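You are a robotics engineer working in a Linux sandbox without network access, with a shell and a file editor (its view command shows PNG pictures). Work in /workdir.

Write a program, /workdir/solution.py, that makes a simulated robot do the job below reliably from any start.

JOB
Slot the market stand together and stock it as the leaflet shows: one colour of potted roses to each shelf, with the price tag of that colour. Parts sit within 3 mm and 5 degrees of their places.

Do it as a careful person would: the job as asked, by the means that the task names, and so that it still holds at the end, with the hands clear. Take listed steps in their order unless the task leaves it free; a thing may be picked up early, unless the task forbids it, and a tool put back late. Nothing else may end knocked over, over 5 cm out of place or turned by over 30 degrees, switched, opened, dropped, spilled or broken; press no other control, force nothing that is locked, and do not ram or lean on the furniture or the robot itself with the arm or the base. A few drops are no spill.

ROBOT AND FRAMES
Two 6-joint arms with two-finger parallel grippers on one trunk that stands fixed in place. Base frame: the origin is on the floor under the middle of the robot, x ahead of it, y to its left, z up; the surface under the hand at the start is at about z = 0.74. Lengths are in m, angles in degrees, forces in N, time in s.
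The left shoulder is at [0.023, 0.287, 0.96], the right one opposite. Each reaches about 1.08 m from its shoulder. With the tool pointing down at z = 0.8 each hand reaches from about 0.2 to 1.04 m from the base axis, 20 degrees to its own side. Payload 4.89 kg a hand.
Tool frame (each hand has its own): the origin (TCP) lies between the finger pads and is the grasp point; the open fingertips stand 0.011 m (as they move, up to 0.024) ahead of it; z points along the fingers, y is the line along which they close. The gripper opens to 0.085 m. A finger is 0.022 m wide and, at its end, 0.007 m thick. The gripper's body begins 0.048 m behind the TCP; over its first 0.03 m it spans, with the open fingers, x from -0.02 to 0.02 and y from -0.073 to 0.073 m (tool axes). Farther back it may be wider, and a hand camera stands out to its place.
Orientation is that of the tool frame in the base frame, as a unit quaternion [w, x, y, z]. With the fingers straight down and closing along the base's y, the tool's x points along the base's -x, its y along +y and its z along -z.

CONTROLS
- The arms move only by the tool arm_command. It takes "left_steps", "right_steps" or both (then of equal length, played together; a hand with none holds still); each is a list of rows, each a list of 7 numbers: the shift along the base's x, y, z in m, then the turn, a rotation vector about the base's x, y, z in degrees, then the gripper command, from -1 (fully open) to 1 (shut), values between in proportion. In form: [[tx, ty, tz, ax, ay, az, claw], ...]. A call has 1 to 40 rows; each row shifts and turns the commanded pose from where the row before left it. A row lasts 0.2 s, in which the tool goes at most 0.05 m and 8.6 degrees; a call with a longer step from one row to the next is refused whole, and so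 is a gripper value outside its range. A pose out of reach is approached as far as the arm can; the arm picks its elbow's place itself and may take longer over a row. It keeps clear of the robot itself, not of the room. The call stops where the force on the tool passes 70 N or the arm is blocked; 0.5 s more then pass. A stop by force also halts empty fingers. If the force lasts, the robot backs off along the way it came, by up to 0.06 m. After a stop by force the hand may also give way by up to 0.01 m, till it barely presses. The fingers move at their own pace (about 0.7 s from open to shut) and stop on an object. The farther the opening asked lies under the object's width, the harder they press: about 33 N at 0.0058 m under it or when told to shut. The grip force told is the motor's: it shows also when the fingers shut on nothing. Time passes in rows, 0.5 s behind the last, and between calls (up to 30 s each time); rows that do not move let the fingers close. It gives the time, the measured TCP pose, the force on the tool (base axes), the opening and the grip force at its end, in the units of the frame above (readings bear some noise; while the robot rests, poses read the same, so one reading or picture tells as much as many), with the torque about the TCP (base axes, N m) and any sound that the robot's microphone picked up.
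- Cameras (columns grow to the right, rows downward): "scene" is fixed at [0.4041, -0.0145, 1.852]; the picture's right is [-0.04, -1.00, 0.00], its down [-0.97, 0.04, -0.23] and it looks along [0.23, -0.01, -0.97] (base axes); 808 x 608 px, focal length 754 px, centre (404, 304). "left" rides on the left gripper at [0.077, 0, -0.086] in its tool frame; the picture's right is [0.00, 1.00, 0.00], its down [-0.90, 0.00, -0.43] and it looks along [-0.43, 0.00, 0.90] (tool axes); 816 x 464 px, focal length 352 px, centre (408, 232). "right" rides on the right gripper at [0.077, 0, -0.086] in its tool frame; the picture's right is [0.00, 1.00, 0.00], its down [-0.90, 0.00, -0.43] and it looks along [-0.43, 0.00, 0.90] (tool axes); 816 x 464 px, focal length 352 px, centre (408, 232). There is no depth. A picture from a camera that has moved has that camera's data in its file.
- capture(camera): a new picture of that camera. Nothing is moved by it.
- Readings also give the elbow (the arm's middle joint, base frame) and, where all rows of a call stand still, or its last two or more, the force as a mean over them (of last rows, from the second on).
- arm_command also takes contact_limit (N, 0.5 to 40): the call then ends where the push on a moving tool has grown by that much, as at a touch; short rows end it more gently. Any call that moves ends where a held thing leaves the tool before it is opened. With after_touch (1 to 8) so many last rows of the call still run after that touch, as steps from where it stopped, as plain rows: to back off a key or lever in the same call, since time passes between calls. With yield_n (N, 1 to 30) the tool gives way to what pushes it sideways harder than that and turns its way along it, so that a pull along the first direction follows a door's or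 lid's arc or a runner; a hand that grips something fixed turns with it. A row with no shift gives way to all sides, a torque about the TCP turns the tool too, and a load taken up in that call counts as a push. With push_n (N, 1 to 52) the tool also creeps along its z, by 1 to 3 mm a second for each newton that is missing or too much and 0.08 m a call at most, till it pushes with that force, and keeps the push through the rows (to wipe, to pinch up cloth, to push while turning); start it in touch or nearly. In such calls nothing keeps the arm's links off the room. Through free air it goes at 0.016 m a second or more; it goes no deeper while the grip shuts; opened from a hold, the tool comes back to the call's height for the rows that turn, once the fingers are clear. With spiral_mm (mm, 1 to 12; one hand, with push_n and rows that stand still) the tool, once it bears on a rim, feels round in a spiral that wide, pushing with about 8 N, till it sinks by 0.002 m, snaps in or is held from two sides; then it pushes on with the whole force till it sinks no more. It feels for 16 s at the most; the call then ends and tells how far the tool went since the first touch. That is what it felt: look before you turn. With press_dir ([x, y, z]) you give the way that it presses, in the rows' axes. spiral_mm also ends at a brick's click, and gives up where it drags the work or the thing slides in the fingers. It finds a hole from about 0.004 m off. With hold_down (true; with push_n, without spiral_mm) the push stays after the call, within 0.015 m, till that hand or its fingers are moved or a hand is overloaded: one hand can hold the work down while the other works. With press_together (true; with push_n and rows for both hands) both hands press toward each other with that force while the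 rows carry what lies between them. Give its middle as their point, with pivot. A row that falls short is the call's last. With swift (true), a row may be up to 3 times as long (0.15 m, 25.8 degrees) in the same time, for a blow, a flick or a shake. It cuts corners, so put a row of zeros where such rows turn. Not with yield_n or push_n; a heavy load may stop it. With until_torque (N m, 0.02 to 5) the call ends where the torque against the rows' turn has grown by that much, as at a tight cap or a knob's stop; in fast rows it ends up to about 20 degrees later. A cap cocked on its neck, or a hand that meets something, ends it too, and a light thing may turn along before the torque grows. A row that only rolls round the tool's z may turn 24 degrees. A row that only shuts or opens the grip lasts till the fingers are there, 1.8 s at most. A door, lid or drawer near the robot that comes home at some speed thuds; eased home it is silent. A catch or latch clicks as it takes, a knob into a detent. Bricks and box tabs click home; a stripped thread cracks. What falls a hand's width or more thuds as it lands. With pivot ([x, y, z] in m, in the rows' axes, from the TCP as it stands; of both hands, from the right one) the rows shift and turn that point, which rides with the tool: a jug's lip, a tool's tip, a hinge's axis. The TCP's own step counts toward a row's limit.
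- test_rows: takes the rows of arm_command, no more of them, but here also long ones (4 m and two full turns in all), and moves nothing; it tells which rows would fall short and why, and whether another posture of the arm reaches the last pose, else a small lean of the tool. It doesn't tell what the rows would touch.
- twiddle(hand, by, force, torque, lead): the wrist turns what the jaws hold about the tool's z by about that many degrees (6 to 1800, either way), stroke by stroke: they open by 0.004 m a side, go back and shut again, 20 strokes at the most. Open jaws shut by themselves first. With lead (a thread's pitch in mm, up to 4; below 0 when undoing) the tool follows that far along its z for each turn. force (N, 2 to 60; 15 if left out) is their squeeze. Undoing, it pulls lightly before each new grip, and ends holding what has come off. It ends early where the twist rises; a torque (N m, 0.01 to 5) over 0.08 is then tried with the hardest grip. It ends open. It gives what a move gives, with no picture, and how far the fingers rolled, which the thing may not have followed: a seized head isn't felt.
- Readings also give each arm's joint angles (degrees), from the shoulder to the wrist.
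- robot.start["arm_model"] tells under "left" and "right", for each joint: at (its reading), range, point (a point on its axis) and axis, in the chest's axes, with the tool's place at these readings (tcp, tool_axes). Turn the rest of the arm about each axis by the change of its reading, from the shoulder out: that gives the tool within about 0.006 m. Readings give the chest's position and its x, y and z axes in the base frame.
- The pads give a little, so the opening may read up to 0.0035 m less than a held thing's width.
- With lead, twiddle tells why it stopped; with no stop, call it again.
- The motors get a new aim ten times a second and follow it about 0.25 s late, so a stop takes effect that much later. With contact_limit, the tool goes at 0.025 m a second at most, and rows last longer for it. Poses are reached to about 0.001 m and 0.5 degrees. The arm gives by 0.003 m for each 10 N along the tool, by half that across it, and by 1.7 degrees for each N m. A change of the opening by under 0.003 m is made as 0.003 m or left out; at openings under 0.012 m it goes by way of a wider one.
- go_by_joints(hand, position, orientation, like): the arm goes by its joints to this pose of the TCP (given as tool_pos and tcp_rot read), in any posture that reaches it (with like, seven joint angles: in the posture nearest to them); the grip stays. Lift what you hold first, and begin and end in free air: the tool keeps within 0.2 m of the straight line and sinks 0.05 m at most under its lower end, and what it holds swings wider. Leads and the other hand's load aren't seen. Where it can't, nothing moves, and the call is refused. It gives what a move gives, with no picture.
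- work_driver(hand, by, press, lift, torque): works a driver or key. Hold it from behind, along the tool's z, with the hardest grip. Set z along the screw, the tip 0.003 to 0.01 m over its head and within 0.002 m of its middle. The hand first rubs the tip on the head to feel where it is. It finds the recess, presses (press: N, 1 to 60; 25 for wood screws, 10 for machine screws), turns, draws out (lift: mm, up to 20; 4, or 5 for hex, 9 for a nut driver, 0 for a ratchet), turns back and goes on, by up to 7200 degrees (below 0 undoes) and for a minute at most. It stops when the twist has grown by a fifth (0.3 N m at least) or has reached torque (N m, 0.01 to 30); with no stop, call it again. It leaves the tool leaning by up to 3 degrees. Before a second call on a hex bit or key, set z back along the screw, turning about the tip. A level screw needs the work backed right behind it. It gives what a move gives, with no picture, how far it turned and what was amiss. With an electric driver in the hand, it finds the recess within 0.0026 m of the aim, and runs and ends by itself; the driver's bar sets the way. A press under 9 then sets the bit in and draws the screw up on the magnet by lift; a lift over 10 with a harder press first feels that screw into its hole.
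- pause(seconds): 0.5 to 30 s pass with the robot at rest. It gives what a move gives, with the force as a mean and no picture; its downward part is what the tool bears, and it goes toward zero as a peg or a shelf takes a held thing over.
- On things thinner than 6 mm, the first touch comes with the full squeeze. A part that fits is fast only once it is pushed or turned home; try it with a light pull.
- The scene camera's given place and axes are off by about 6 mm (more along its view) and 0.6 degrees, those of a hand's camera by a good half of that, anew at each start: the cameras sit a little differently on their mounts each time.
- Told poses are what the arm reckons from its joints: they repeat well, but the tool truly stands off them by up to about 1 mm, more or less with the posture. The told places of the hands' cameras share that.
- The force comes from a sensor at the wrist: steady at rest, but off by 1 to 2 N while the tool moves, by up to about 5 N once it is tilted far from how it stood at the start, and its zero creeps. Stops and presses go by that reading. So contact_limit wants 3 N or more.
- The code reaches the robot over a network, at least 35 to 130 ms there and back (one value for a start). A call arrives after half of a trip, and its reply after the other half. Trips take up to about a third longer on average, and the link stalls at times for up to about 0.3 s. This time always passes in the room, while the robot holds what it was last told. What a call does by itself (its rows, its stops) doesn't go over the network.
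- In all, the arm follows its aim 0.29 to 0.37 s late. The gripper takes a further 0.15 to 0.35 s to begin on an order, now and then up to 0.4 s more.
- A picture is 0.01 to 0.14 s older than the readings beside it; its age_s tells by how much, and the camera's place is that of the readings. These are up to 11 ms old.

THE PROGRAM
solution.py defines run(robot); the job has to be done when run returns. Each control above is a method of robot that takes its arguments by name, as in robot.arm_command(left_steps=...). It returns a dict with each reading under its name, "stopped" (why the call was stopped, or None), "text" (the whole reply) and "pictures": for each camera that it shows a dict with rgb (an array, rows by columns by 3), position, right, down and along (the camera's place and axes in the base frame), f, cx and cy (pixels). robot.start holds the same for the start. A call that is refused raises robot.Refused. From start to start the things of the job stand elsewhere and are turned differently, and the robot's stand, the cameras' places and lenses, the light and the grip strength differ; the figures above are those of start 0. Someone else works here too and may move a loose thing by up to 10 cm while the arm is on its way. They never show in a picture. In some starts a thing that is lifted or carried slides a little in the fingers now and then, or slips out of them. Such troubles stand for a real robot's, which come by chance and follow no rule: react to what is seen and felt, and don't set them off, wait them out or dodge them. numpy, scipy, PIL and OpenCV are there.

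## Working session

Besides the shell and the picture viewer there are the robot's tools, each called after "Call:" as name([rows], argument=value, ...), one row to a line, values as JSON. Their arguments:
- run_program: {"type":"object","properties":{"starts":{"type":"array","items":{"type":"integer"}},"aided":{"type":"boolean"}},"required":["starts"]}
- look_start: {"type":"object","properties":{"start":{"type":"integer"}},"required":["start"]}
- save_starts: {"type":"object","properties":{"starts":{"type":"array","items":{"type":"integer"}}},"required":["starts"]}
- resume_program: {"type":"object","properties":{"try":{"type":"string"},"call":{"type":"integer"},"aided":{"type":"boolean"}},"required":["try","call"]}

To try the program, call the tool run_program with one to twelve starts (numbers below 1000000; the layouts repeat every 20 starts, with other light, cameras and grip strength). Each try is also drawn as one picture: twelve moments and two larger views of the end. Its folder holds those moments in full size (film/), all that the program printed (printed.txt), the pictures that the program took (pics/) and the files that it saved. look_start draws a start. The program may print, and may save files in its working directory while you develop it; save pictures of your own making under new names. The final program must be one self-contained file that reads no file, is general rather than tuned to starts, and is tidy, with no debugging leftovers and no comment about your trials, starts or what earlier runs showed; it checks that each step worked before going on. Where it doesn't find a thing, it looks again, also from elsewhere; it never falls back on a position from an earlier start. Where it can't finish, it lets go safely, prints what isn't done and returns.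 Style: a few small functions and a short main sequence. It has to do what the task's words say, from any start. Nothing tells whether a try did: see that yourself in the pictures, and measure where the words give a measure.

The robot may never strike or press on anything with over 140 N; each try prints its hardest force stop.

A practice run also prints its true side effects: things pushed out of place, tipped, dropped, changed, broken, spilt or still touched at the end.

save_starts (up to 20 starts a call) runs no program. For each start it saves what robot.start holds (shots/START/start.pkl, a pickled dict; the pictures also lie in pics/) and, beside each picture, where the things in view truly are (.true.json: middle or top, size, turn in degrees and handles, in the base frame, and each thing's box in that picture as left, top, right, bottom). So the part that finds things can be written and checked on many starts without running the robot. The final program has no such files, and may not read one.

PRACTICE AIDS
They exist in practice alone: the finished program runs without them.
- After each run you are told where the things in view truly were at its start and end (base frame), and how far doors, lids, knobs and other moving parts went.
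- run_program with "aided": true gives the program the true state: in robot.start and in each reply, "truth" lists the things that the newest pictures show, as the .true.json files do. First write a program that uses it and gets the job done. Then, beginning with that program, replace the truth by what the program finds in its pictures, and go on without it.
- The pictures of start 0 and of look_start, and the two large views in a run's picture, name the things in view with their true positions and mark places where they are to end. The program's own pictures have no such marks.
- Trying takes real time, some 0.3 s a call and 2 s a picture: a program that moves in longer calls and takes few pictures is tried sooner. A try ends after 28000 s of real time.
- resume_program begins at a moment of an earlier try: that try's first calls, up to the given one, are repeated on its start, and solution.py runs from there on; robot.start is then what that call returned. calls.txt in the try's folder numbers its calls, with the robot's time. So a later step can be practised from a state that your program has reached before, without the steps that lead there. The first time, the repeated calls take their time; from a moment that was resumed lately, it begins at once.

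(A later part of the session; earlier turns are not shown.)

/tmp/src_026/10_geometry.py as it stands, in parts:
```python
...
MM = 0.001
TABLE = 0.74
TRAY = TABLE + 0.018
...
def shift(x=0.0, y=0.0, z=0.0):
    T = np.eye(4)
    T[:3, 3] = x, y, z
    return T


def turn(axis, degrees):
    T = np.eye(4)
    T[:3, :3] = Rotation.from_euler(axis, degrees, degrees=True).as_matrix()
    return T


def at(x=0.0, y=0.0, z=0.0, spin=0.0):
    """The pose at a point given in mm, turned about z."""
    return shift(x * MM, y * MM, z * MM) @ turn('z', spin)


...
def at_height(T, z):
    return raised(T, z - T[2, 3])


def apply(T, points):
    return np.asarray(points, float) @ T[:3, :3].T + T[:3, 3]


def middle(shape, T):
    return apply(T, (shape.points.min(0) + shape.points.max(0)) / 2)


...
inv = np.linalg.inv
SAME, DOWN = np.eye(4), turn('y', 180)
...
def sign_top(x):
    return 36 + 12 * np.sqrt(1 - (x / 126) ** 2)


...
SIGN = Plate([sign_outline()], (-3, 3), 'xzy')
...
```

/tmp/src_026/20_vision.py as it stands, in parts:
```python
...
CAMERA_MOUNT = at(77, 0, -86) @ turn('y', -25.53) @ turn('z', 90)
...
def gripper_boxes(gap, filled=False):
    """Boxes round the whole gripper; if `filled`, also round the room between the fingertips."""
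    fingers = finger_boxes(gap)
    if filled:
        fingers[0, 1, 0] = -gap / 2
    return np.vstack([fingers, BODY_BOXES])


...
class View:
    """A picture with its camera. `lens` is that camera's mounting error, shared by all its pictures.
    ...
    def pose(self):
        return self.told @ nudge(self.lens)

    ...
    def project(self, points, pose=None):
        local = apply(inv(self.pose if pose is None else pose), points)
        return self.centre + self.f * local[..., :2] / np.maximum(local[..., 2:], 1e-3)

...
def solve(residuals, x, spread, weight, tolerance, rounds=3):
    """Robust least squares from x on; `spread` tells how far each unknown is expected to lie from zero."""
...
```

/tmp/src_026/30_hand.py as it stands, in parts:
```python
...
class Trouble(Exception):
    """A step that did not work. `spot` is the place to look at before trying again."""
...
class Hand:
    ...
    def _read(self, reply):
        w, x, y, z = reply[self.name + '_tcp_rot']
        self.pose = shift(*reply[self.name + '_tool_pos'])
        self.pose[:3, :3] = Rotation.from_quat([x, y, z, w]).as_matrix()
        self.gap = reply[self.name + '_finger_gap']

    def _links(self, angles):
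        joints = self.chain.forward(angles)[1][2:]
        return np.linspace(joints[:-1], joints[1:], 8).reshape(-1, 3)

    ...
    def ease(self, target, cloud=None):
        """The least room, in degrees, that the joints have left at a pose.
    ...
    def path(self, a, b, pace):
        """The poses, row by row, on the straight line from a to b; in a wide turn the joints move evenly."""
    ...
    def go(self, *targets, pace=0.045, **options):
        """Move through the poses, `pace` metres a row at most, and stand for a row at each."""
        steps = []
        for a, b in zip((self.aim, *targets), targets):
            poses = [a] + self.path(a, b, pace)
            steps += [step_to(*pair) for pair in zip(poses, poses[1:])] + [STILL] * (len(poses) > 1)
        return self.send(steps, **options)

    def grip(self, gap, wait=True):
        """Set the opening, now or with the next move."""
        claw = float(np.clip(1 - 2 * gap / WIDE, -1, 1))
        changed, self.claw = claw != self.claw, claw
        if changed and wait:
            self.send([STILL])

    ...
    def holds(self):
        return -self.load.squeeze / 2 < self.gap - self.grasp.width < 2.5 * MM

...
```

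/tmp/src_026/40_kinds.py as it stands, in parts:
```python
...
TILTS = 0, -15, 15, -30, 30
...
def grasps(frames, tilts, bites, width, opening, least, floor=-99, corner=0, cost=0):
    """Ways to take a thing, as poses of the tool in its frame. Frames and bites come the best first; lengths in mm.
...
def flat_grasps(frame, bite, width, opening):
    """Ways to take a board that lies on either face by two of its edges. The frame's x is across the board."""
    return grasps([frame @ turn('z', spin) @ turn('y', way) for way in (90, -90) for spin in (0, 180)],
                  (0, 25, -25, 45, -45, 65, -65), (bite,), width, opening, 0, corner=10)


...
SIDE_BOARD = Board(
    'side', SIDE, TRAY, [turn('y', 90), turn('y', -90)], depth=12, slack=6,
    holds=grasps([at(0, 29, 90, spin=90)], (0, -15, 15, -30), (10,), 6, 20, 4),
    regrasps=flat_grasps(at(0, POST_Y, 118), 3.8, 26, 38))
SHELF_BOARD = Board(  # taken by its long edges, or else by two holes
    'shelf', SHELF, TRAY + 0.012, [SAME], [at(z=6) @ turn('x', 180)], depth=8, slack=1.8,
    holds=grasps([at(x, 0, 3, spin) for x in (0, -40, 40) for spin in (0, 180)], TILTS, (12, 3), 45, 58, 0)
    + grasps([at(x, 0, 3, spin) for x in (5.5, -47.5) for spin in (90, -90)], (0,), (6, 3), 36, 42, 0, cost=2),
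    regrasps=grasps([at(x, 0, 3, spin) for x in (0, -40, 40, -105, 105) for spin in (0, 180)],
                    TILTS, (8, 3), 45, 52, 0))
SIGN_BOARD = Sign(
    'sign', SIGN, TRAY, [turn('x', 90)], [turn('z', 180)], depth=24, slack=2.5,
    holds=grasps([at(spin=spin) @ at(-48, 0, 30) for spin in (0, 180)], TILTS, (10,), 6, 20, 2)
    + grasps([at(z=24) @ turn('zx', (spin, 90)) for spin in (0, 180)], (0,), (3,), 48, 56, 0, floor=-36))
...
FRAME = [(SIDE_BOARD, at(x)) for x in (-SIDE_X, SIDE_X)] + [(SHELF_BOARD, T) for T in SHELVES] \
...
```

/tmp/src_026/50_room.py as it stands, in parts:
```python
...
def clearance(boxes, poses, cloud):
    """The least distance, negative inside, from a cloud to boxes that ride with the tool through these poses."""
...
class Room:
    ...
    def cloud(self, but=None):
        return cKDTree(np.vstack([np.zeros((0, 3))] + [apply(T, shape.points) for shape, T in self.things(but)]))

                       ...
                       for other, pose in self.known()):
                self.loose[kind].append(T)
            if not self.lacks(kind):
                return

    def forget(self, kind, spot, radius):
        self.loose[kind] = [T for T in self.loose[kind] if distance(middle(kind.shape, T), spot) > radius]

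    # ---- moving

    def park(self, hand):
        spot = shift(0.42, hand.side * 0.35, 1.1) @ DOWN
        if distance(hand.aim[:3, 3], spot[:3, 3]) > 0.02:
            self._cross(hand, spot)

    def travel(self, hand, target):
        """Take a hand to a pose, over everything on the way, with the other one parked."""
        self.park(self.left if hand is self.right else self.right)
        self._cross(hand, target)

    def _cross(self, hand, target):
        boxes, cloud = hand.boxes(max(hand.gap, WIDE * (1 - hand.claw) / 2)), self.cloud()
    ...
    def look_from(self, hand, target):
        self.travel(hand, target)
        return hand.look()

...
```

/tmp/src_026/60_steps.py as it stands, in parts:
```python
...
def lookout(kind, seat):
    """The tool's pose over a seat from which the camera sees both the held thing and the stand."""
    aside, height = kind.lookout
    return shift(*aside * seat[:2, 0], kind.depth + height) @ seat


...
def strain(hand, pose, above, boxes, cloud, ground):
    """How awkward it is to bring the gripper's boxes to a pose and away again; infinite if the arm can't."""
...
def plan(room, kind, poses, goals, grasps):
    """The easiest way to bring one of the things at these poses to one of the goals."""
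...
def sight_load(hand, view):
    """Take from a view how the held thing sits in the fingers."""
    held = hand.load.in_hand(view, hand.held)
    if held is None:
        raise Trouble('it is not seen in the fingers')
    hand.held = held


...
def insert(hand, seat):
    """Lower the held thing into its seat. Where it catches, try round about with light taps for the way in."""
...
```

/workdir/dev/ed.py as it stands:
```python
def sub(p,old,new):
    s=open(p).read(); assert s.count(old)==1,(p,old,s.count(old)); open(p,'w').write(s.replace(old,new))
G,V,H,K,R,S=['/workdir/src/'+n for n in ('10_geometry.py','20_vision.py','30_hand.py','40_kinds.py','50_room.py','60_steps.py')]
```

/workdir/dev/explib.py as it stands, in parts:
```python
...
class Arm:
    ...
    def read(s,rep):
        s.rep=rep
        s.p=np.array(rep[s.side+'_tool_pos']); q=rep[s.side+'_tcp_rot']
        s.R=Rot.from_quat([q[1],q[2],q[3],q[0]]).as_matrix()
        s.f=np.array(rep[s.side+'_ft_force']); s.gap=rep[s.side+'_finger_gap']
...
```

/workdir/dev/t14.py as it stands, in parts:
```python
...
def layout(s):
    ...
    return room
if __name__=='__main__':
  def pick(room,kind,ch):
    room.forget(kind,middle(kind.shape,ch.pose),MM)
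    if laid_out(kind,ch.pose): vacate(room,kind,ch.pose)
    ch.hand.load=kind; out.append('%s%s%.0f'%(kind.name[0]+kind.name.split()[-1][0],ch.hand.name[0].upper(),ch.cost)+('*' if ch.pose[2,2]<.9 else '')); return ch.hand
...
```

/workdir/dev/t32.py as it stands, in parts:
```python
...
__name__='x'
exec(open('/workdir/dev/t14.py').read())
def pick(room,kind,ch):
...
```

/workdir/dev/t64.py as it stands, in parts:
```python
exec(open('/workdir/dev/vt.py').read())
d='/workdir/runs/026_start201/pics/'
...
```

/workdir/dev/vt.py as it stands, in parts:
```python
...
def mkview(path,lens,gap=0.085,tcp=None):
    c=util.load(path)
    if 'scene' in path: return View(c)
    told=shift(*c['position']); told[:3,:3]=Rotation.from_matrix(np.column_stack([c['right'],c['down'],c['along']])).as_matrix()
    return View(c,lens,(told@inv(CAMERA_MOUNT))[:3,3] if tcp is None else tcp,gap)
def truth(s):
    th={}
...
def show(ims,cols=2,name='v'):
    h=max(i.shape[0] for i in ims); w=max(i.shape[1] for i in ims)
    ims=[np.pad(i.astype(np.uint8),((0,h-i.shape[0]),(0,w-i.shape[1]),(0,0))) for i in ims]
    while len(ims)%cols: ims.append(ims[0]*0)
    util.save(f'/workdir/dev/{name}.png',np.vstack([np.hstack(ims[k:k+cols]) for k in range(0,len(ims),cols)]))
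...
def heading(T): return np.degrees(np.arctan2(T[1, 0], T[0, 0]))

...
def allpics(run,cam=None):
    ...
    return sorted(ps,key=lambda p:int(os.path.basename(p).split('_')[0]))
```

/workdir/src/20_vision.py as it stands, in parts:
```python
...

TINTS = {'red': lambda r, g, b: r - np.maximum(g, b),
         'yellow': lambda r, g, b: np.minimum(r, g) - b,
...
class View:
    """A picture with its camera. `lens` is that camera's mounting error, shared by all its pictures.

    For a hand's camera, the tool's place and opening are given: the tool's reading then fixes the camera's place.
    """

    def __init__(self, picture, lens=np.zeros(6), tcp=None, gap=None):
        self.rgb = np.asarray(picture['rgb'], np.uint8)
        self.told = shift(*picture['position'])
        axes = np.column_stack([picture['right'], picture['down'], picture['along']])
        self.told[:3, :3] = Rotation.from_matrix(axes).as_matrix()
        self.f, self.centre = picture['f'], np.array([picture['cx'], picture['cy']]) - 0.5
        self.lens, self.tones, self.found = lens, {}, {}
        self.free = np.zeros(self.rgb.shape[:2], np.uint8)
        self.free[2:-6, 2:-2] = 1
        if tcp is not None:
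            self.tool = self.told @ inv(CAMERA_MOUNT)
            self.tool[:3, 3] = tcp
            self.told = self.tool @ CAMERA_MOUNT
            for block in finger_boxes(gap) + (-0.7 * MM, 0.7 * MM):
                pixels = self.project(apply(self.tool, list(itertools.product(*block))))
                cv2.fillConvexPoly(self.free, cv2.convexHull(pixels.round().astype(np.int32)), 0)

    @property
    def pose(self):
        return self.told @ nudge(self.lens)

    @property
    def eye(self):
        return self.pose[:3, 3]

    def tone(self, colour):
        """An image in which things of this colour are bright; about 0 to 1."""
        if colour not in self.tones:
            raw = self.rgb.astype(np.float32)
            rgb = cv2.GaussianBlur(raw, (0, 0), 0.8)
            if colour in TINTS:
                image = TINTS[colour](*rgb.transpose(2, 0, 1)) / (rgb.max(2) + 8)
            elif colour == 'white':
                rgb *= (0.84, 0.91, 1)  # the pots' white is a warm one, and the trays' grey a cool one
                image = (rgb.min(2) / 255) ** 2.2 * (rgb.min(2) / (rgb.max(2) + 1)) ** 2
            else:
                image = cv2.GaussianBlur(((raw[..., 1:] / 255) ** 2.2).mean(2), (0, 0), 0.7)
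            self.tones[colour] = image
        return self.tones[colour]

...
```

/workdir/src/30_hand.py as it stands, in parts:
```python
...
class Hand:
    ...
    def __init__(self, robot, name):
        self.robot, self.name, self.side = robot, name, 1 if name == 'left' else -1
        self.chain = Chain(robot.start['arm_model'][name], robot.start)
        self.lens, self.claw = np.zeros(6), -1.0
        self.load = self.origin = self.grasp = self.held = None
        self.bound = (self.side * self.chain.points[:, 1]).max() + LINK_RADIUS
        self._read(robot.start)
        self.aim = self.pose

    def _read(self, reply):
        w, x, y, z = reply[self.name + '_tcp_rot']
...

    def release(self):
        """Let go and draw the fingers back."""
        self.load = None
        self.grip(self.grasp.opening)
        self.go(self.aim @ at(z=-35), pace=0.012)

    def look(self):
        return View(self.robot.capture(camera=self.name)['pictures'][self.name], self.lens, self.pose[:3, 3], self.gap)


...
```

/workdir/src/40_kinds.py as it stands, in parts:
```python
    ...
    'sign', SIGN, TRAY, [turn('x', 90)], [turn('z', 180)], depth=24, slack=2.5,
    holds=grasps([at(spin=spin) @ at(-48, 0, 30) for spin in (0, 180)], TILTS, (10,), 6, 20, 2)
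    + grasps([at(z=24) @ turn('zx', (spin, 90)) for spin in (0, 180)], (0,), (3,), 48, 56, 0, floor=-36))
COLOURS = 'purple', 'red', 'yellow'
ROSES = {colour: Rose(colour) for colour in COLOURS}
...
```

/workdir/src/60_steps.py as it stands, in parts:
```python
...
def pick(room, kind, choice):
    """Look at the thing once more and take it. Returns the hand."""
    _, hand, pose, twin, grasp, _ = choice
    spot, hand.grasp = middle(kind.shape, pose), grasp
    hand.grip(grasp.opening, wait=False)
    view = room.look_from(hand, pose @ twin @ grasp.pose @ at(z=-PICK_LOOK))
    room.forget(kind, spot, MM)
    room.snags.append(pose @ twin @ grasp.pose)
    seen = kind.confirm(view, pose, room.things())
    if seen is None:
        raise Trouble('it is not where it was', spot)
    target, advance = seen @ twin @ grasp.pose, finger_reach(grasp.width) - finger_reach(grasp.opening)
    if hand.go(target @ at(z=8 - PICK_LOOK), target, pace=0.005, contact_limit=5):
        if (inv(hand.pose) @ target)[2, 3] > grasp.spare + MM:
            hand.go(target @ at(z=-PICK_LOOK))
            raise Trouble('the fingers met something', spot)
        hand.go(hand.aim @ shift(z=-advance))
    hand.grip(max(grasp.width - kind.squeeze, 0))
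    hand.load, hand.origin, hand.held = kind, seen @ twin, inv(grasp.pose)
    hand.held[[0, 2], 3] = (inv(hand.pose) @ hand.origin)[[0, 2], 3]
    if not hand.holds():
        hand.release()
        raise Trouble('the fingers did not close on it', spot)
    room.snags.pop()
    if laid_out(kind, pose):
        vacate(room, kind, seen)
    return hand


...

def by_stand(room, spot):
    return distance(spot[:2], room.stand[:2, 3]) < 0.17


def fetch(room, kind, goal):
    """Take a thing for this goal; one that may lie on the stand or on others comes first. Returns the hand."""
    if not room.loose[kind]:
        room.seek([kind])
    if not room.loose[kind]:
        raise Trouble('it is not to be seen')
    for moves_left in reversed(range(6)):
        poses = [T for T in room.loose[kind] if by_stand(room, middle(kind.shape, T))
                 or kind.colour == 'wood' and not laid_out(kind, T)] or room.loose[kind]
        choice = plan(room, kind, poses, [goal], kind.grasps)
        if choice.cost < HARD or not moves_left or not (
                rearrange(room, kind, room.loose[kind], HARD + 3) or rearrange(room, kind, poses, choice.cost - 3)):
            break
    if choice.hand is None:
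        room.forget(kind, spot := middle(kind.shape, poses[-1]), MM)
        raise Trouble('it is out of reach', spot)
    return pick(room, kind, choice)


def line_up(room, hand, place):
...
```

View /workdir/dev/v.png

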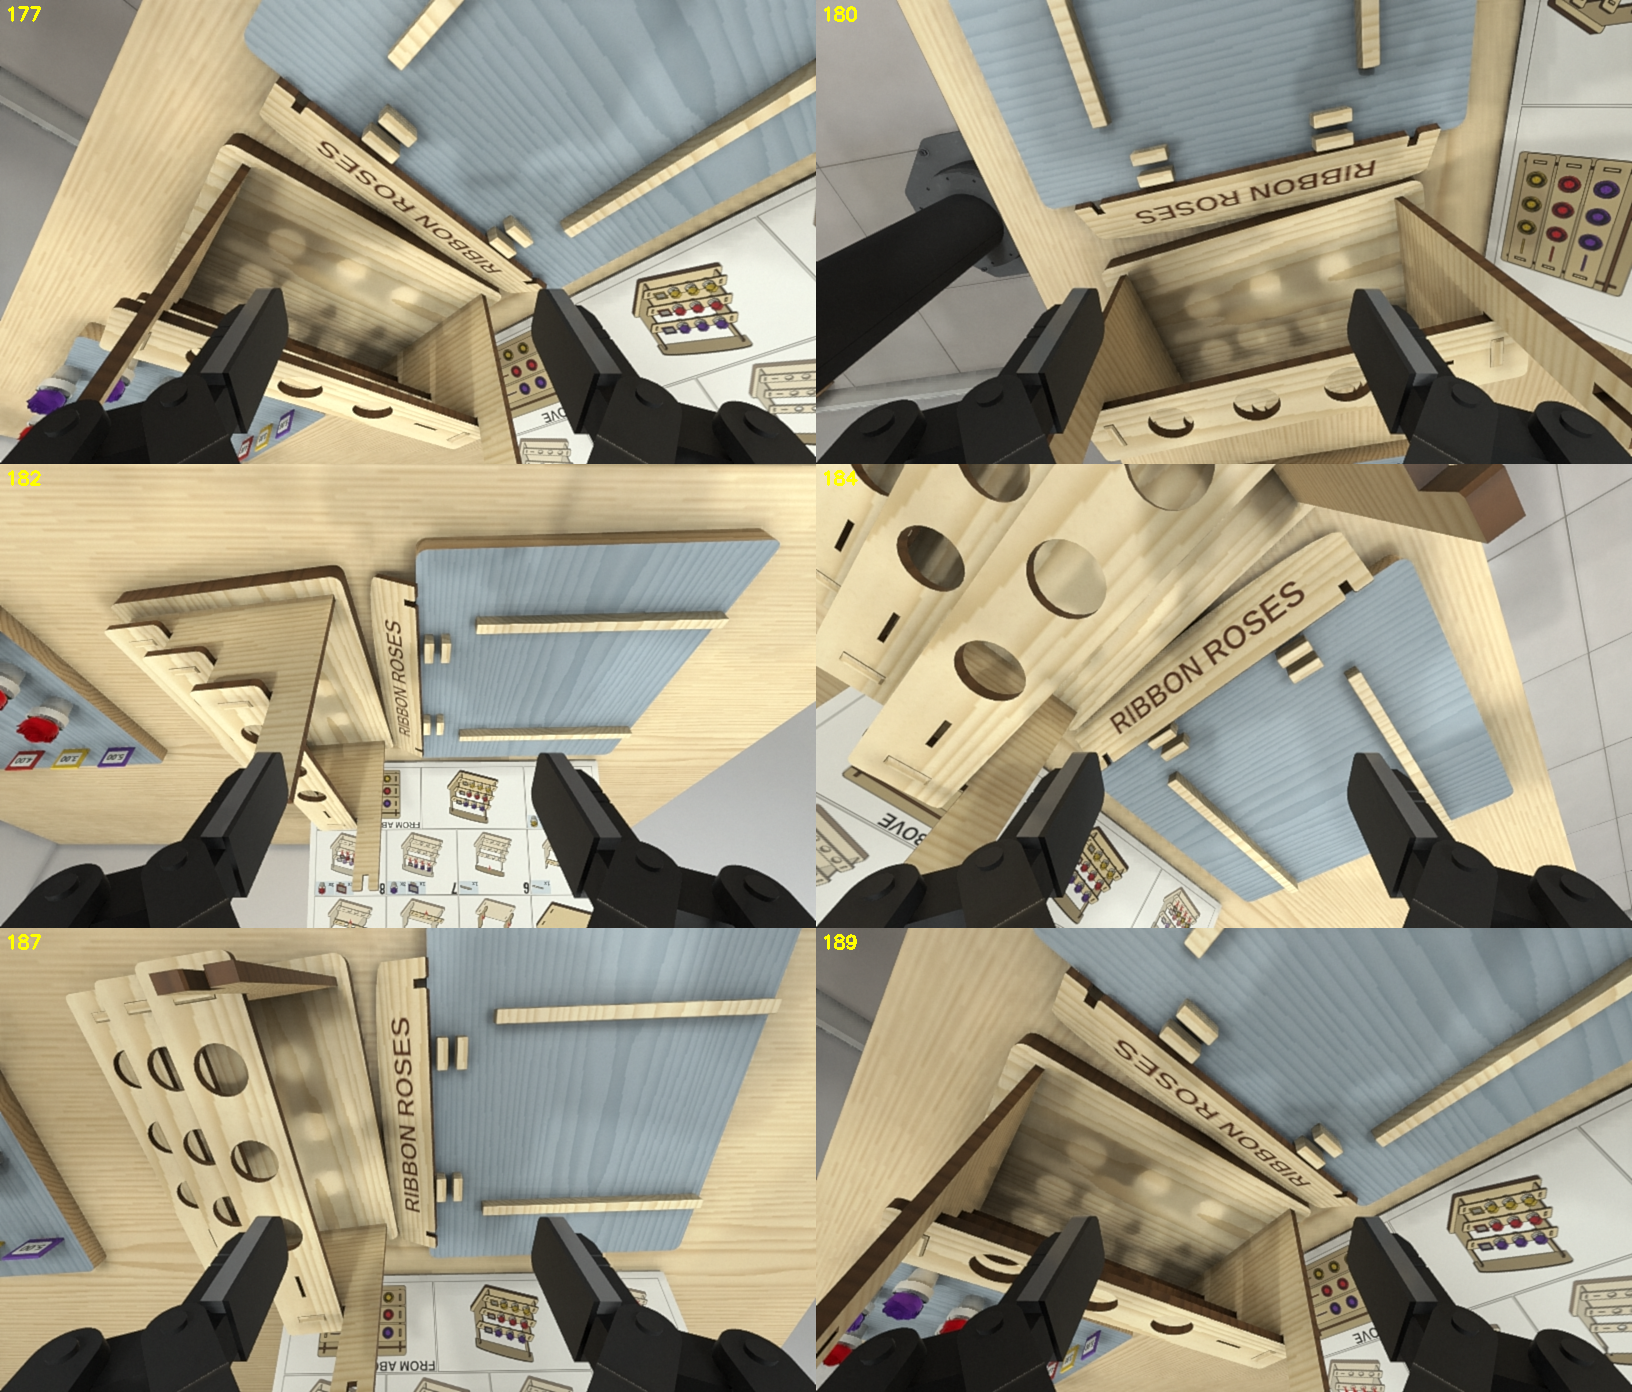

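```bash
cd /workdir; python3 - <<'E'
import sys; sys.path.insert(0,'dev')
from ed import *
sub(V,'''TINTS = {''','''TABLE_WOOD = np.array([1.14, 1, 0.775])  # its red, green and blue in neutral light
TINTS = {''')
sub(V,'''    """A picture with its camera. `lens` is that camera's mounting error, shared by all its pictures.

    For a hand's camera, the tool's place and opening are given: the tool's reading then fixes the camera's place.
    """

    def __init__(self, picture, lens=np.zeros(6), tcp=None, gap=None):
''','''    """A picture with its camera. `lens` is that camera's mounting error, shared by all its pictures.

    For a hand's camera, the tool's place and opening are given: the tool's reading then fixes the camera's place.
    `gains` undo the camera's colour cast; unless given, they are taken from the table's wood in this picture.
    """

    def __init__(self, picture, lens=np.zeros(6), tcp=None, gap=None, gains=None):
''')
sub(V,'''                cv2.fillConvexPoly(self.free, cv2.convexHull(pixels.round().astype(np.int32)), 0)

''','''                cv2.fillConvexPoly(self.free, cv2.convexHull(pixels.round().astype(np.int32)), 0)
        self.gains = self._balance() if gains is None else gains

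    def _balance(self):
        pixels = self.project(np.stack(np.broadcast_arrays(*np.mgrid[0.5:0.95:0.01, -0.55:0.55:0.01], TABLE), -1))
        pixels = pixels.astype(np.float32)
        colours = cv2.remap(cv2.blur(self.rgb, (3, 3)) * self.free[..., None], pixels, None, cv2.INTER_NEAREST)
        colours = colours[(colours.min(2) > 20) & (colours.max(2) < 250)]
        return TABLE_WOOD / np.median(colours / colours[:, 1:2], axis=0) if len(colours) else np.ones(3)

''')
sub(V,"            raw = self.rgb.astype(np.float32)\n","            raw = (self.rgb * self.gains).astype(np.float32)\n")
sub(H,"""        self._read(robot.start)
        self.aim = self.pose
""","""        self._read(robot.start)
        self.aim = self.pose
        self.gains = View(robot.start['pictures'][name], self.lens, self.pose[:3, 3], self.gap).gains
""")
sub(H,"""        return View(self.robot.capture(camera=self.name)['pictures'][self.name], self.lens, self.pose[:3, 3], self.gap)
""","""        picture = self.robot.capture(camera=self.name)['pictures'][self.name]
        return View(picture, self.lens, self.pose[:3, 3], self.gap, self.gains)
""")
sub('/workdir/dev/vt.py',"""    return View(c,lens,(told@inv(CAMERA_MOUNT))[:3,3] if tcp is None else tcp,gap)
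""","""    first=os.path.dirname(path)+'/000_'+os.path.basename(path).split('_')[1]
    if first not in _GAINS and first!=path and os.path.exists(first): _GAINS[first]=mkview(first,np.zeros(6)).gains
    return View(c,lens,(told@inv(CAMERA_MOUNT))[:3,3] if tcp is None else tcp,gap,_GAINS.get(first))
_GAINS={}
""")
E
cat > dev/t65.py <<'E'
exec(open('/workdir/dev/vt.py').read())
d=[]
for r in sorted(glob.glob('/workdir/runs/02[356]_start*')):
    run=os.path.basename(r)
    for cam in ('left','right'):
        ps=allpics(run,cam); g=mkview(ps[0],np.zeros(6)).gains
        d.append(np.mean([mkview(p,np.zeros(6))._balance()/g for p in ps[1:4]],0))
print(np.percentile(d,[0,5,50,95,100],axis=0).round(3))
ims=[]
for run,idx in (('026_start209',(2,3)),('026_start200',(2,3))):
    for k in idx:
        v=mkview(allpics(run,'right')[k],np.zeros(6)); ims.append((v.rgb*v.gains).clip(0,255)); print(v.gains)
show(ims)
E
python3 dev/t65.py
```

```text
[[0.99 1.   0.98]
 [1.   1.   0.99]
 [1.   1.   1.  ]
 [1.01 1.   1.  ]
 [1.02 1.   1.01]]
[0.77 1.   1.21]
[0.77 1.   1.21]
[1.12 1.   0.92]
[1.12 1.   0.92]
```

View /workdir/dev/v.png

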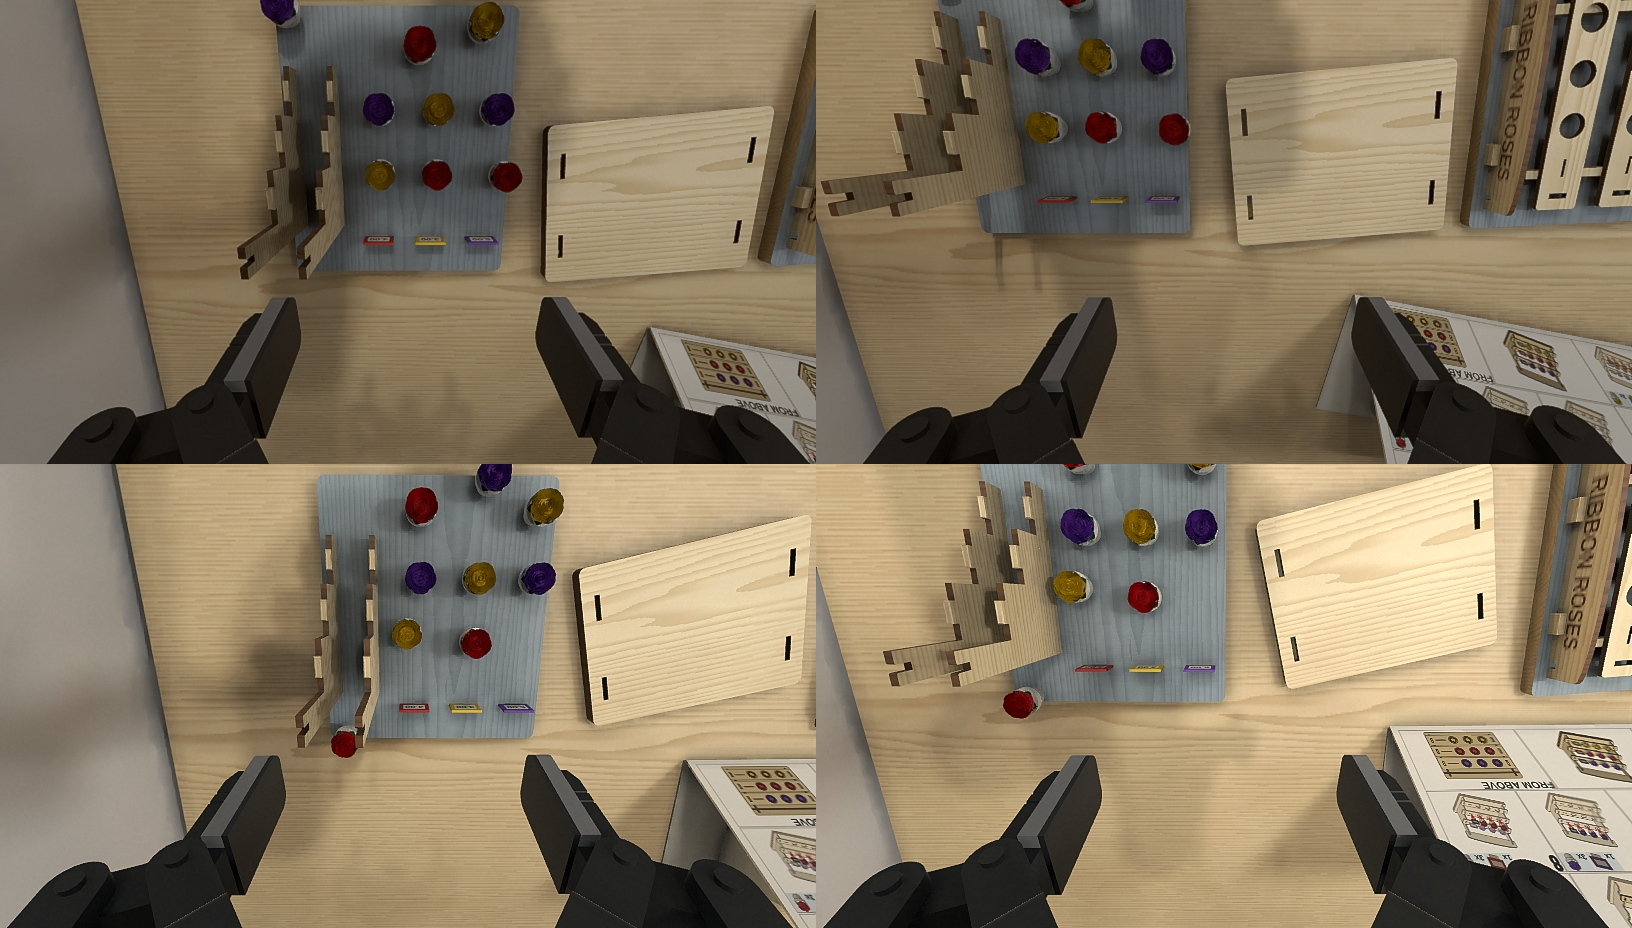

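```bash
cd /workdir; cat > dev/t66.py <<'E'
exec(open('/workdir/dev/t14.py').read().split("if __name__")[0].split('"""\n',1)[1])
from multiprocessing import Pool
def edge(xs,tilts,bites):
    return [g for x in xs for g in grasps([at(x,0,sign_top(max(abs(x)-11,0))/2)@turn('zx',(spin,90))@turn('z',0) for spin in (0,)],tilts,bites,48,56,0)]
def fam(xs,tilts,bite):
    out=[]
    for x in xs:
        w=sign_top(max(abs(x)-11,0))
        out+=grasps([at(x,0,w/2)@turn('x',way)@turn('z',spin) for way in (90,-90) for spin in (0,180)],tilts,(bite,),w,w+8,0,floor=-99,corner=10)
    return out
def job(s):
    room=layout(s); shelves=room.loose[SHELF_BOARD]; room.loose[SHELF_BOARD]=[]; room.loose[SIDE_BOARD]=[]; room.loose[SIGN_BOARD]=[]; room.built=FRAME[:5]
    goal=room.stand@FRAME[5][1]; cloud=room.cloud(); res=[]
    for g in fam((0,-50,50,-85,85),(0,25,-25,45,-45,65,-65),3):
        if g.pose[1,2]*0>1: continue
        for h in room.hands:
            end=goal@g.pose
            c=strain(h,end,lookout(SIGN_BOARD,end),gripper_boxes(g.opening),cloud,TRAY)
            if c<np.inf: res.append((round(c,1),h.name[0],int(round(1e3*(g.pose@at(z=16))[0,3])),np.round(g.pose[:3,2],1).tolist(),int(np.sign(g.pose[2,1])),round(h.ease(end))))
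    res.sort(); return s,round(heading(room.stand)),len(res),res[:4]
if __name__=='__main__':
    for r in Pool(4).imap(job,range(20)): print(*r)
E
nproc; time python3 dev/t66.py
```

```text
2
0 -77 16 [(np.float64(9.8), 'r', -50, [-0.0, 1.0, -0.0], -1, 36), (np.float64(9.8), 'r', -50, [0.0, 1.0, -0.0], 1, 36), (np.float64(11.4), 'l', -83, [0.9, 0.4, -0.0], -1, 23), (np.float64(11.7), 'l', -83, [0.9, 0.4, -0.0], 1, 23)]
1 8 45 [(0.0, 'l', -56, [-0.7, -0.7, -0.0], -1, 26), (0.0, 'l', 56, [0.7, -0.7, -0.0], -1, 27), (0.0, 'l', 56, [0.7, -0.7, -0.0], 1, 27), (0.0, 'l', 87, [0.9, -0.4, 0.0], 1, 28)]
2 -11 42 [(0.0, 'l', -58, [-0.4, -0.9, -0.0], -1, 28), (0.0, 'l', 87, [0.9, -0.4, 0.0], 1, 27), (np.float64(0.1), 'l', -90, [-0.7, -0.7, -0.0], -1, 28), (np.float64(0.3), 'l', -8, [-0.4, -0.9, -0.0], -1, 22)]
3 -82 16 [(np.float64(9.8), 'r', -50, [-0.0, 1.0, -0.0], -1, 40), (np.float64(9.8), 'r', -50, [0.0, 1.0, -0.0], 1, 40), (np.float64(11.5), 'l', -83, [0.9, 0.4, -0.0], -1, 22), (np.float64(11.7), 'l', -83, [0.9, 0.4, -0.0], 1, 22)]
4 5 54 [(0.0, 'l', -87, [-0.9, -0.4, -0.0], -1, 36), (np.float64(0.2), 'l', 87, [0.9, -0.4, 0.0], 1, 23), (np.float64(0.2), 'l', 90, [0.7, -0.7, -0.0], -1, 24), (np.float64(0.2), 'l', 90, [0.7, -0.7, -0.0], 1, 24)]
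5 -91 18 [(np.float64(10.0), 'l', -85, [-0.0, 1.0, -0.0], -1, 33), (np.float64(10.0), 'l', -85, [0.0, 1.0, -0.0], 1, 33), (np.float64(12.8), 'l', -83, [0.9, 0.4, -0.0], -1, 9), (np.float64(13.0), 'l', -83, [0.9, 0.4, -0.0], 1, 9)]
6 -84 17 [(np.float64(10.0), 'l', -85, [-0.0, 1.0, -0.0], -1, 30), (np.float64(10.0), 'l', -85, [0.0, 1.0, -0.0], 1, 30), (np.float64(12.1), 'l', -83, [0.9, 0.4, -0.0], -1, 16), (np.float64(12.4), 'l', -83, [0.9, 0.4, -0.0], 1, 16)]
7 -84 18 [(np.float64(3.4), 'l', -48, [0.9, -0.4, -0.0], -1, 4), (np.float64(10.0), 'l', -85, [-0.0, 1.0, -0.0], -1, 27), (np.float64(10.0), 'l', -85, [0.0, 1.0, -0.0], 1, 27), (np.float64(12.3), 'l', -83, [0.9, 0.4, -0.0], -1, 15)]
8 0 31 [(0.0, 'l', -56, [-0.7, -0.7, -0.0], -1, 29), (0.0, 'l', 56, [0.7, -0.7, -0.0], -1, 25), (0.0, 'l', 87, [0.9, -0.4, 0.0], 1, 25), (np.float64(0.1), 'l', -90, [-0.7, -0.7, -0.0], -1, 33)]
9 -85 16 [(np.float64(10.0), 'l', -85, [-0.0, 1.0, -0.0], -1, 40), (np.float64(10.0), 'l', -85, [0.0, 1.0, -0.0], 1, 40), (np.float64(11.8), 'l', -83, [0.9, 0.4, -0.0], -1, 19), (np.float64(12.1), 'l', -83, [0.9, 0.4, -0.0], 1, 19)]
10 -88 19 [(np.float64(3.3), 'l', -48, [0.9, -0.4, -0.0], -1, 6), (np.float64(9.8), 'l', -50, [-0.0, 1.0, -0.0], -1, 27), (np.float64(9.8), 'l', -50, [0.0, 1.0, -0.0], 1, 27), (np.float64(10.1), 'l', -85, [-0.0, 1.0, -0.0], -1, 24)]
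11 -92 18 [(np.float64(10.0), 'l', -85, [-0.0, 1.0, -0.0], -1, 42), (np.float64(10.0), 'l', -85, [0.0, 1.0, -0.0], 1, 42), (np.float64(12.2), 'l', -83, [0.9, 0.4, -0.0], -1, 15), (np.float64(12.4), 'l', -83, [0.9, 0.4, -0.0], 1, 15)]
12 -91 22 [(np.float64(9.8), 'l', -50, [-0.0, 1.0, -0.0], -1, 43), (np.float64(9.8), 'l', -50, [0.0, 1.0, -0.0], 1, 42), (np.float64(9.8), 'r', 50, [-0.0, 1.0, -0.0], -1, 41), (np.float64(9.8), 'r', 50, [0.0, 1.0, -0.0], 1, 41)]
13 -90 18 [(np.float64(9.8), 'r', 0, [-0.0, 1.0, -0.0], -1, 29), (np.float64(9.8), 'r', 0, [0.0, 1.0, -0.0], 1, 29), (np.float64(10.0), 'l', -85, [-0.0, 1.0, -0.0], -1, 42), (np.float64(10.0), 'l', -85, [0.0, 1.0, -0.0], 1, 42)]
14 -90 18 [(np.float64(10.0), 'l', -85, [-0.0, 1.0, -0.0], -1, 36), (np.float64(10.0), 'l', -85, [0.0, 1.0, -0.0], 1, 36), (np.float64(12.6), 'l', -83, [0.9, 0.4, -0.0], -1, 11), (np.float64(12.8), 'l', -83, [0.9, 0.4, -0.0], 1, 11)]
15 -92 19 [(np.float64(10.0), 'l', -85, [-0.0, 1.0, -0.0], -1, 32), (np.float64(10.0), 'l', -85, [0.0, 1.0, -0.0], 1, 32), (np.float64(12.9), 'l', -83, [0.9, 0.4, -0.0], -1, 8), (np.float64(13.1), 'l', -83, [0.9, 0.4, -0.0], 1, 8)]
16 -99 21 [(np.float64(3.0), 'r', 48, [-0.9, -0.4, -0.0], 1, 8), (np.float64(9.8), 'l', -50, [-0.0, 1.0, -0.0], -1, 41), (np.float64(9.8), 'l', -50, [0.0, 1.0, -0.0], 1, 41), (np.float64(10.0), 'l', -85, [-0.0, 1.0, -0.0], -1, 39)]
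17 -87 22 [(np.float64(2.8), 'r', 48, [-0.9, -0.4, -0.0], 1, 11), (np.float64(3.2), 'l', -48, [0.9, -0.4, -0.0], -1, 7), (np.float64(10.0), 'l', -85, [-0.0, 1.0, -0.0], -1, 27), (np.float64(10.0), 'l', -85, [0.0, 1.0, -0.0], 1, 27)]
18 -90 20 [(np.float64(9.8), 'r', 0, [-0.0, 1.0, -0.0], -1, 35), (np.float64(9.8), 'r', 0, [0.0, 1.0, -0.0], 1, 35), (np.float64(10.0), 'l', -85, [-0.0, 1.0, -0.0], -1, 41), (np.float64(10.0), 'l', -85, [0.0, 1.0, -0.0], 1, 41)]
19 -90 20 [(np.float64(2.7), 'l', -48, [0.9, -0.4, -0.0], -1, 12), (np.float64(3.1), 'r', 48, [-0.9, -0.4, -0.0], 1, 7), (np.float64(10.4), 'l', -85, [-0.0, 1.0, -0.0], -1, 21), (np.float64(10.4), 'l', -85, [0.0, 1.0, -0.0], 1, 21)]
real	0m19.654s
user	0m36.426s
sys	0m0.361s
```

```bash
cd /workdir; python3 - <<'E'
import sys; sys.path.insert(0,'dev')
from ed import *
sub(K,"""    holds=grasps([at(spin=spin) @ at(-48, 0, 30) for spin in (0, 180)], TILTS, (10,), 6, 20, 2)
    + grasps([at(z=24) @ turn('zx', (spin, 90)) for spin in (0, 180)], (0,), (3,), 48, 56, 0, floor=-36))
""","""    holds=grasps([at(spin=spin) @ at(-48, 0, 30) for spin in (0, 180)], TILTS, (10,), 6, 20, 2),
    regrasps=[grasp for x, width in ((40, 47.7), (70, 46.6), (95, 45)) for grasp in flat_grasps(
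        at(x, 0, width / 2) @ turn('xz', (90, 90)), 3.8, width, width + 8) if grasp.pose[0, 2] < 0.5])
""")
sub(R,"""    # ---- moving

""","""    # ---- moving

    def other(self, hand):
        return self.left if hand is self.right else self.right

""")
sub(R,"self.park(self.left if hand is self.right else self.right)","self.park(self.other(hand))")
sub(S,"""    hand.grip(max(grasp.width - kind.squeeze, 0))
    hand.load, hand.origin, hand.held = kind, seen @ twin, inv(grasp.pose)
    hand.held[[0, 2], 3] = (inv(hand.pose) @ hand.origin)[[0, 2], 3]
    if not hand.holds():
        hand.release()
        raise Trouble('the fingers did not close on it', spot)
    room.snags.pop()
""","""    if not hand.seize(kind, seen @ twin):
        raise Trouble('the fingers did not close on it', spot)
    room.snags.pop()
""")
sub(H,"""    def release(self):
""","""    def seize(self, kind, pose):
        \"\"\"Shut the fingers on a thing at this pose. Tells whether they hold it; if not, they are drawn back.\"\"\"
        self.grip(max(self.grasp.width - kind.squeeze, 0))
        self.load, self.origin, self.held = kind, pose, inv(self.grasp.pose)
        self.held[[0, 2], 3] = (inv(self.pose) @ pose)[[0, 2], 3]
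        if not self.holds():
            self.release()
        return self.load is kind

    def release(self):
""")
sub(S,"""def by_stand(room, spot):
""","""def hand_over(room, giver):
    \"\"\"Pass the sign, picked up by its edges, to the other hand, which takes it by its faces. Returns that hand.\"\"\"
    kind, taker = giver.load, room.other(giver)
    tools = (shift(0.6, 0, 1.07) @ turn('x', -45 * giver.side) @ DOWN @ at(spin=spin) for spin in (0, 180))
    view = room.look_from(giver, max(tools, key=lambda T: (T @ giver.held)[2, 2]))
    with contextlib.suppress(Trouble):
        sight_load(giver, view)
    pose, taker.grasp = giver.pose @ giver.held, kind.grasps[0]
    target = pose @ taker.grasp.pose
    taker.grip(taker.grasp.opening, wait=False)
    stopped = taker.go(target @ at(z=-110)) or taker.go(target @ at(z=-40), target, pace=0.005, contact_limit=5)
    if stopped or not taker.seize(kind, pose):
        taker.go(target @ at(z=-110))
        raise Trouble('the other hand did not get hold of it')
    taker.origin = room.vacant[SIGN][0]
    giver.release()
    giver.go(giver.aim @ at(z=-60))
    return taker


def by_stand(room, spot):
""")
sub(S,"""            break
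    if choice.hand is None:
        room.forget(kind, spot := middle(kind.shape, poses[-1]), MM)
        raise Trouble('it is out of reach', spot)
    return pick(room, kind, choice)
""","""            break
    if choice.hand is None and kind is SIGN_BOARD and room.vacant[SIGN]:
        choice = plan(room, kind, poses, [at_height(poses[0] @ twin, 1.0) for twin in kind.twins], kind.regrasps)
    if choice.hand is None:
        room.forget(kind, spot := middle(kind.shape, poses[-1]), MM)
        raise Trouble('it is out of reach', spot)
    hand = pick(room, kind, choice)
    return hand if choice.goal is goal else hand_over(room, hand)
""")
E
cat > dev/t67.py <<'E'
exec(open('/workdir/dev/t14.py').read().split("if __name__")[0].split('"""\n',1)[1])
print(len(SIGN_BOARD.regrasps))
for g in SIGN_BOARD.regrasps[:20]: print(round(g.cost,1),(g.pose[:3,3]*1e3).round(),'z',g.pose[:3,2].round(2),'y',g.pose[:3,1].round(2))
print(SIGN_BOARD.grasps[0])
room=layout(1)
def cloud_of(boxes,T): return np.vstack([apply(T,np.stack(np.meshgrid(*[np.linspace(a,b,7) for a,b in bx]),-1).reshape(-1,3)) for bx in boxes])
worst={}
for giver in room.hands:
  taker=room.other(giver)
  for g in SIGN_BOARD.regrasps:
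    held=inv(g.pose)
    tool=max((shift(0.6,0,1.07)@turn('x',-45*giver.side)@DOWN@at(spin=spin) for spin in (0,180)),key=lambda T:(T@held)[2,2])
    pose=tool@held; target=pose@SIGN_BOARD.grasps[0].pose
    cl=cKDTree(cloud_of(gripper_boxes(g.opening),tool))
    c=clearance(gripper_boxes(.02),[target,target@at(z=-40)],cl)
    links=[h._links(h.chain.solve(T)) if h.chain.solve(T) is not None else None for h,T in ((giver,tool),(taker,target))]
    arm=np.nan if any(l is None for l in links) else cKDTree(links[0]).query(links[1])[0].min()
    print(giver.name[0],(g.pose[0,3]*1e3).round(),g.pose[:3,2].round(1),'ease %.0f %.0f %.0f'%(giver.ease(tool),taker.ease(target),taker.ease(target@at(z=-110))),'clear %.0f arm %.0f low %.0f'%(c*1e3,arm*1e3,apply(pose,SIGN.points)[:,2].min()*1e3)) if g.width>.047 or g.width<.046 and giver.name=='left' and abs(g.pose[0,2])>.8 else None
E
python3 dev/t67.py
```

```text
60
0.0 [40. 17. 24.] z [-0. -1. -0.] y [-0.  0.  1.]
1.0 [42. 20. 24.] z [ 0.42 -0.91  0.  ] y [-0.  0.  1.]
1.0 [38. 20. 24.] z [-0.42 -0.91 -0.  ] y [-0.  0.  1.]
1.8 [45. 19. 24.] z [-0.71 -0.71 -0.  ] y [-0.  0.  1.]
2.6 [51. 16. 24.] z [-0.91 -0.42 -0.  ] y [-0.  0.  1.]
0.3 [ 40. -17.  24.] z [-0.  1. -0.] y [ 0. -0. -1.]
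1.3 [ 42. -20.  24.] z [ 0.42  0.91 -0.  ] y [ 0. -0. -1.]
1.3 [ 38. -20.  24.] z [-0.42  0.91 -0.  ] y [ 0. -0. -1.]
2.1 [ 45. -19.  24.] z [-0.71  0.71 -0.  ] y [ 0. -0. -1.]
2.9 [ 51. -16.  24.] z [-0.91  0.42 -0.  ] y [ 0. -0. -1.]
0.6 [ 40. -17.  24.] z [ 0.  1. -0.] y [-0.  0.  1.]
1.6 [ 38. -20.  24.] z [-0.42  0.91 -0.  ] y [-0.  0.  1.]
1.6 [ 42. -20.  24.] z [0.42 0.91 0.  ] y [-0.  0.  1.]
2.4 [ 45. -19.  24.] z [-0.71  0.71 -0.  ] y [-0.  0.  1.]
3.2 [ 51. -16.  24.] z [-0.91  0.42 -0.  ] y [-0.  0.  1.]
0.9 [40. 17. 24.] z [-0. -1.  0.] y [ 0. -0. -1.]
1.9 [38. 20. 24.] z [-0.42 -0.91  0.  ] y [ 0. -0. -1.]
1.9 [42. 20. 24.] z [ 0.42 -0.91  0.  ] y [ 0. -0. -1.]
2.7 [45. 19. 24.] z [-0.71 -0.71 -0.  ] y [ 0. -0. -1.]
3.5 [51. 16. 24.] z [-0.91 -0.42 -0.  ] y [ 0. -0. -1.]
Grasp(cost=0.0, pose=array([[-1.  ,  0.  ,  0.  , -0.05],
       [ 0.  ,  1.  ,  0.  ,  0.  ],
       [-0.  ,  0.  , -1.  ,  0.04],
       [ 0.  ,  0.  ,  0.  ,  1.  ]]), width=np.float64(0.006), opening=np.float64(0.02), spare=np.float64(0.008), floor=np.float64(-0.099))
l 40.0 [-0. -1. -0.] ease 11 31 30 clear 26 arm 244 low 1039
l 42.0 [ 0.4 -0.9  0. ] ease 11 32 30 clear 15 arm 222 low 1014
l 38.0 [-0.4 -0.9 -0. ] ease 11 30 30 clear 37 arm 264 low 990
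l 45.0 [-0.7 -0.7 -0. ] ease 11 30 30 clear 41 arm 280 low 957
l 51.0 [-0.9 -0.4 -0. ] ease 11 30 30 clear 55 arm 290 low 934
l 40.0 [-0.  1. -0.] ease 31 6 -4 clear 26 arm 244 low 1039
l 42.0 [ 0.4  0.9 -0. ] ease 31 6 15 clear 15 arm 222 low 1014
l 38.0 [-0.4  0.9 -0. ] ease 31 28 18 clear 37 arm 264 low 990
l 45.0 [-0.7  0.7 -0. ] ease 31 30 30 clear 41 arm 280 low 957
l 51.0 [-0.9  0.4 -0. ] ease 31 30 30 clear 55 arm 290 low 934
l 40.0 [ 0.  1. -0.] ease 11 6 -4 clear 26 arm 244 low 1039
l 38.0 [-0.4  0.9 -0. ] ease 11 28 18 clear 37 arm 264 low 990
l 42.0 [0.4 0.9 0. ] ease 11 6 15 clear 15 arm 222 low 1014
l 45.0 [-0.7  0.7 -0. ] ease 11 30 30 clear 41 arm 280 low 957
l 51.0 [-0.9  0.4 -0. ] ease 11 30 30 clear 55 arm 290 low 934
l 40.0 [-0. -1.  0.] ease 31 31 30 clear 26 arm 244 low 1039
l 38.0 [-0.4 -0.9  0. ] ease 31 30 30 clear 37 arm 264 low 990
l 42.0 [ 0.4 -0.9  0. ] ease 31 32 30 clear 15 arm 222 low 1014
l 45.0 [-0.7 -0.7 -0. ] ease 31 30 30 clear 41 arm 280 low 957
l 51.0 [-0.9 -0.4 -0. ] ease 31 30 30 clear 55 arm 290 low 934
l 107.0 [-0.9 -0.4 -0. ] ease 11 30 31 clear 76 arm 336 low 900
l 107.0 [-0.9  0.4 -0. ] ease 31 30 31 clear 76 arm 336 low 900
l 107.0 [-0.9  0.4 -0. ] ease 11 30 31 clear 76 arm 336 low 900
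l 107.0 [-0.9 -0.4 -0. ] ease 31 30 31 clear 76 arm 336 low 900
r 40.0 [-0. -1. -0.] ease 31 6 -4 clear 26 arm 244 low 1039
r 42.0 [ 0.4 -0.9  0. ] ease 31 6 15 clear 15 arm 222 low 1014
r 38.0 [-0.4 -0.9 -0. ] ease 31 28 18 clear 37 arm 264 low 990
r 45.0 [-0.7 -0.7 -0. ] ease 31 30 30 clear 41 arm 280 low 957
r 51.0 [-0.9 -0.4 -0. ] ease 31 30 30 clear 55 arm 290 low 934
r 40.0 [-0.  1. -0.] ease 11 31 30 clear 26 arm 244 low 1039
r 42.0 [ 0.4  0.9 -0. ] ease 11 32 30 clear 15 arm 222 low 1014
r 38.0 [-0.4  0.9 -0. ] ease 11 30 30 clear 37 arm 264 low 990
r 45.0 [-0.7  0.7 -0. ] ease 11 30 30 clear 41 arm 280 low 957
r 51.0 [-0.9  0.4 -0. ] ease 11 30 30 clear 55 arm 290 low 934
r 40.0 [ 0.  1. -0.] ease 31 31 30 clear 26 arm 244 low 1039
r 38.0 [-0.4  0.9 -0. ] ease 31 30 30 clear 37 arm 265 low 990
r 42.0 [0.4 0.9 0. ] ease 31 32 30 clear 15 arm 222 low 1014
r 45.0 [-0.7  0.7 -0. ] ease 31 30 30 clear 41 arm 280 low 957
r 51.0 [-0.9  0.4 -0. ] ease 31 30 30 clear 55 arm 291 low 934
r 40.0 [-0. -1.  0.] ease 11 6 -4 clear 26 arm 244 low 1039
r 38.0 [-0.4 -0.9  0. ] ease 11 28 18 clear 37 arm 264 low 990
r 42.0 [ 0.4 -0.9  0. ] ease 11 6 15 clear 15 arm 222 low 1014
r 45.0 [-0.7 -0.7 -0. ] ease 11 30 30 clear 41 arm 280 low 957
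r 51.0 [-0.9 -0.4 -0. ] ease 11 30 30 clear 55 arm 290 low 934
```

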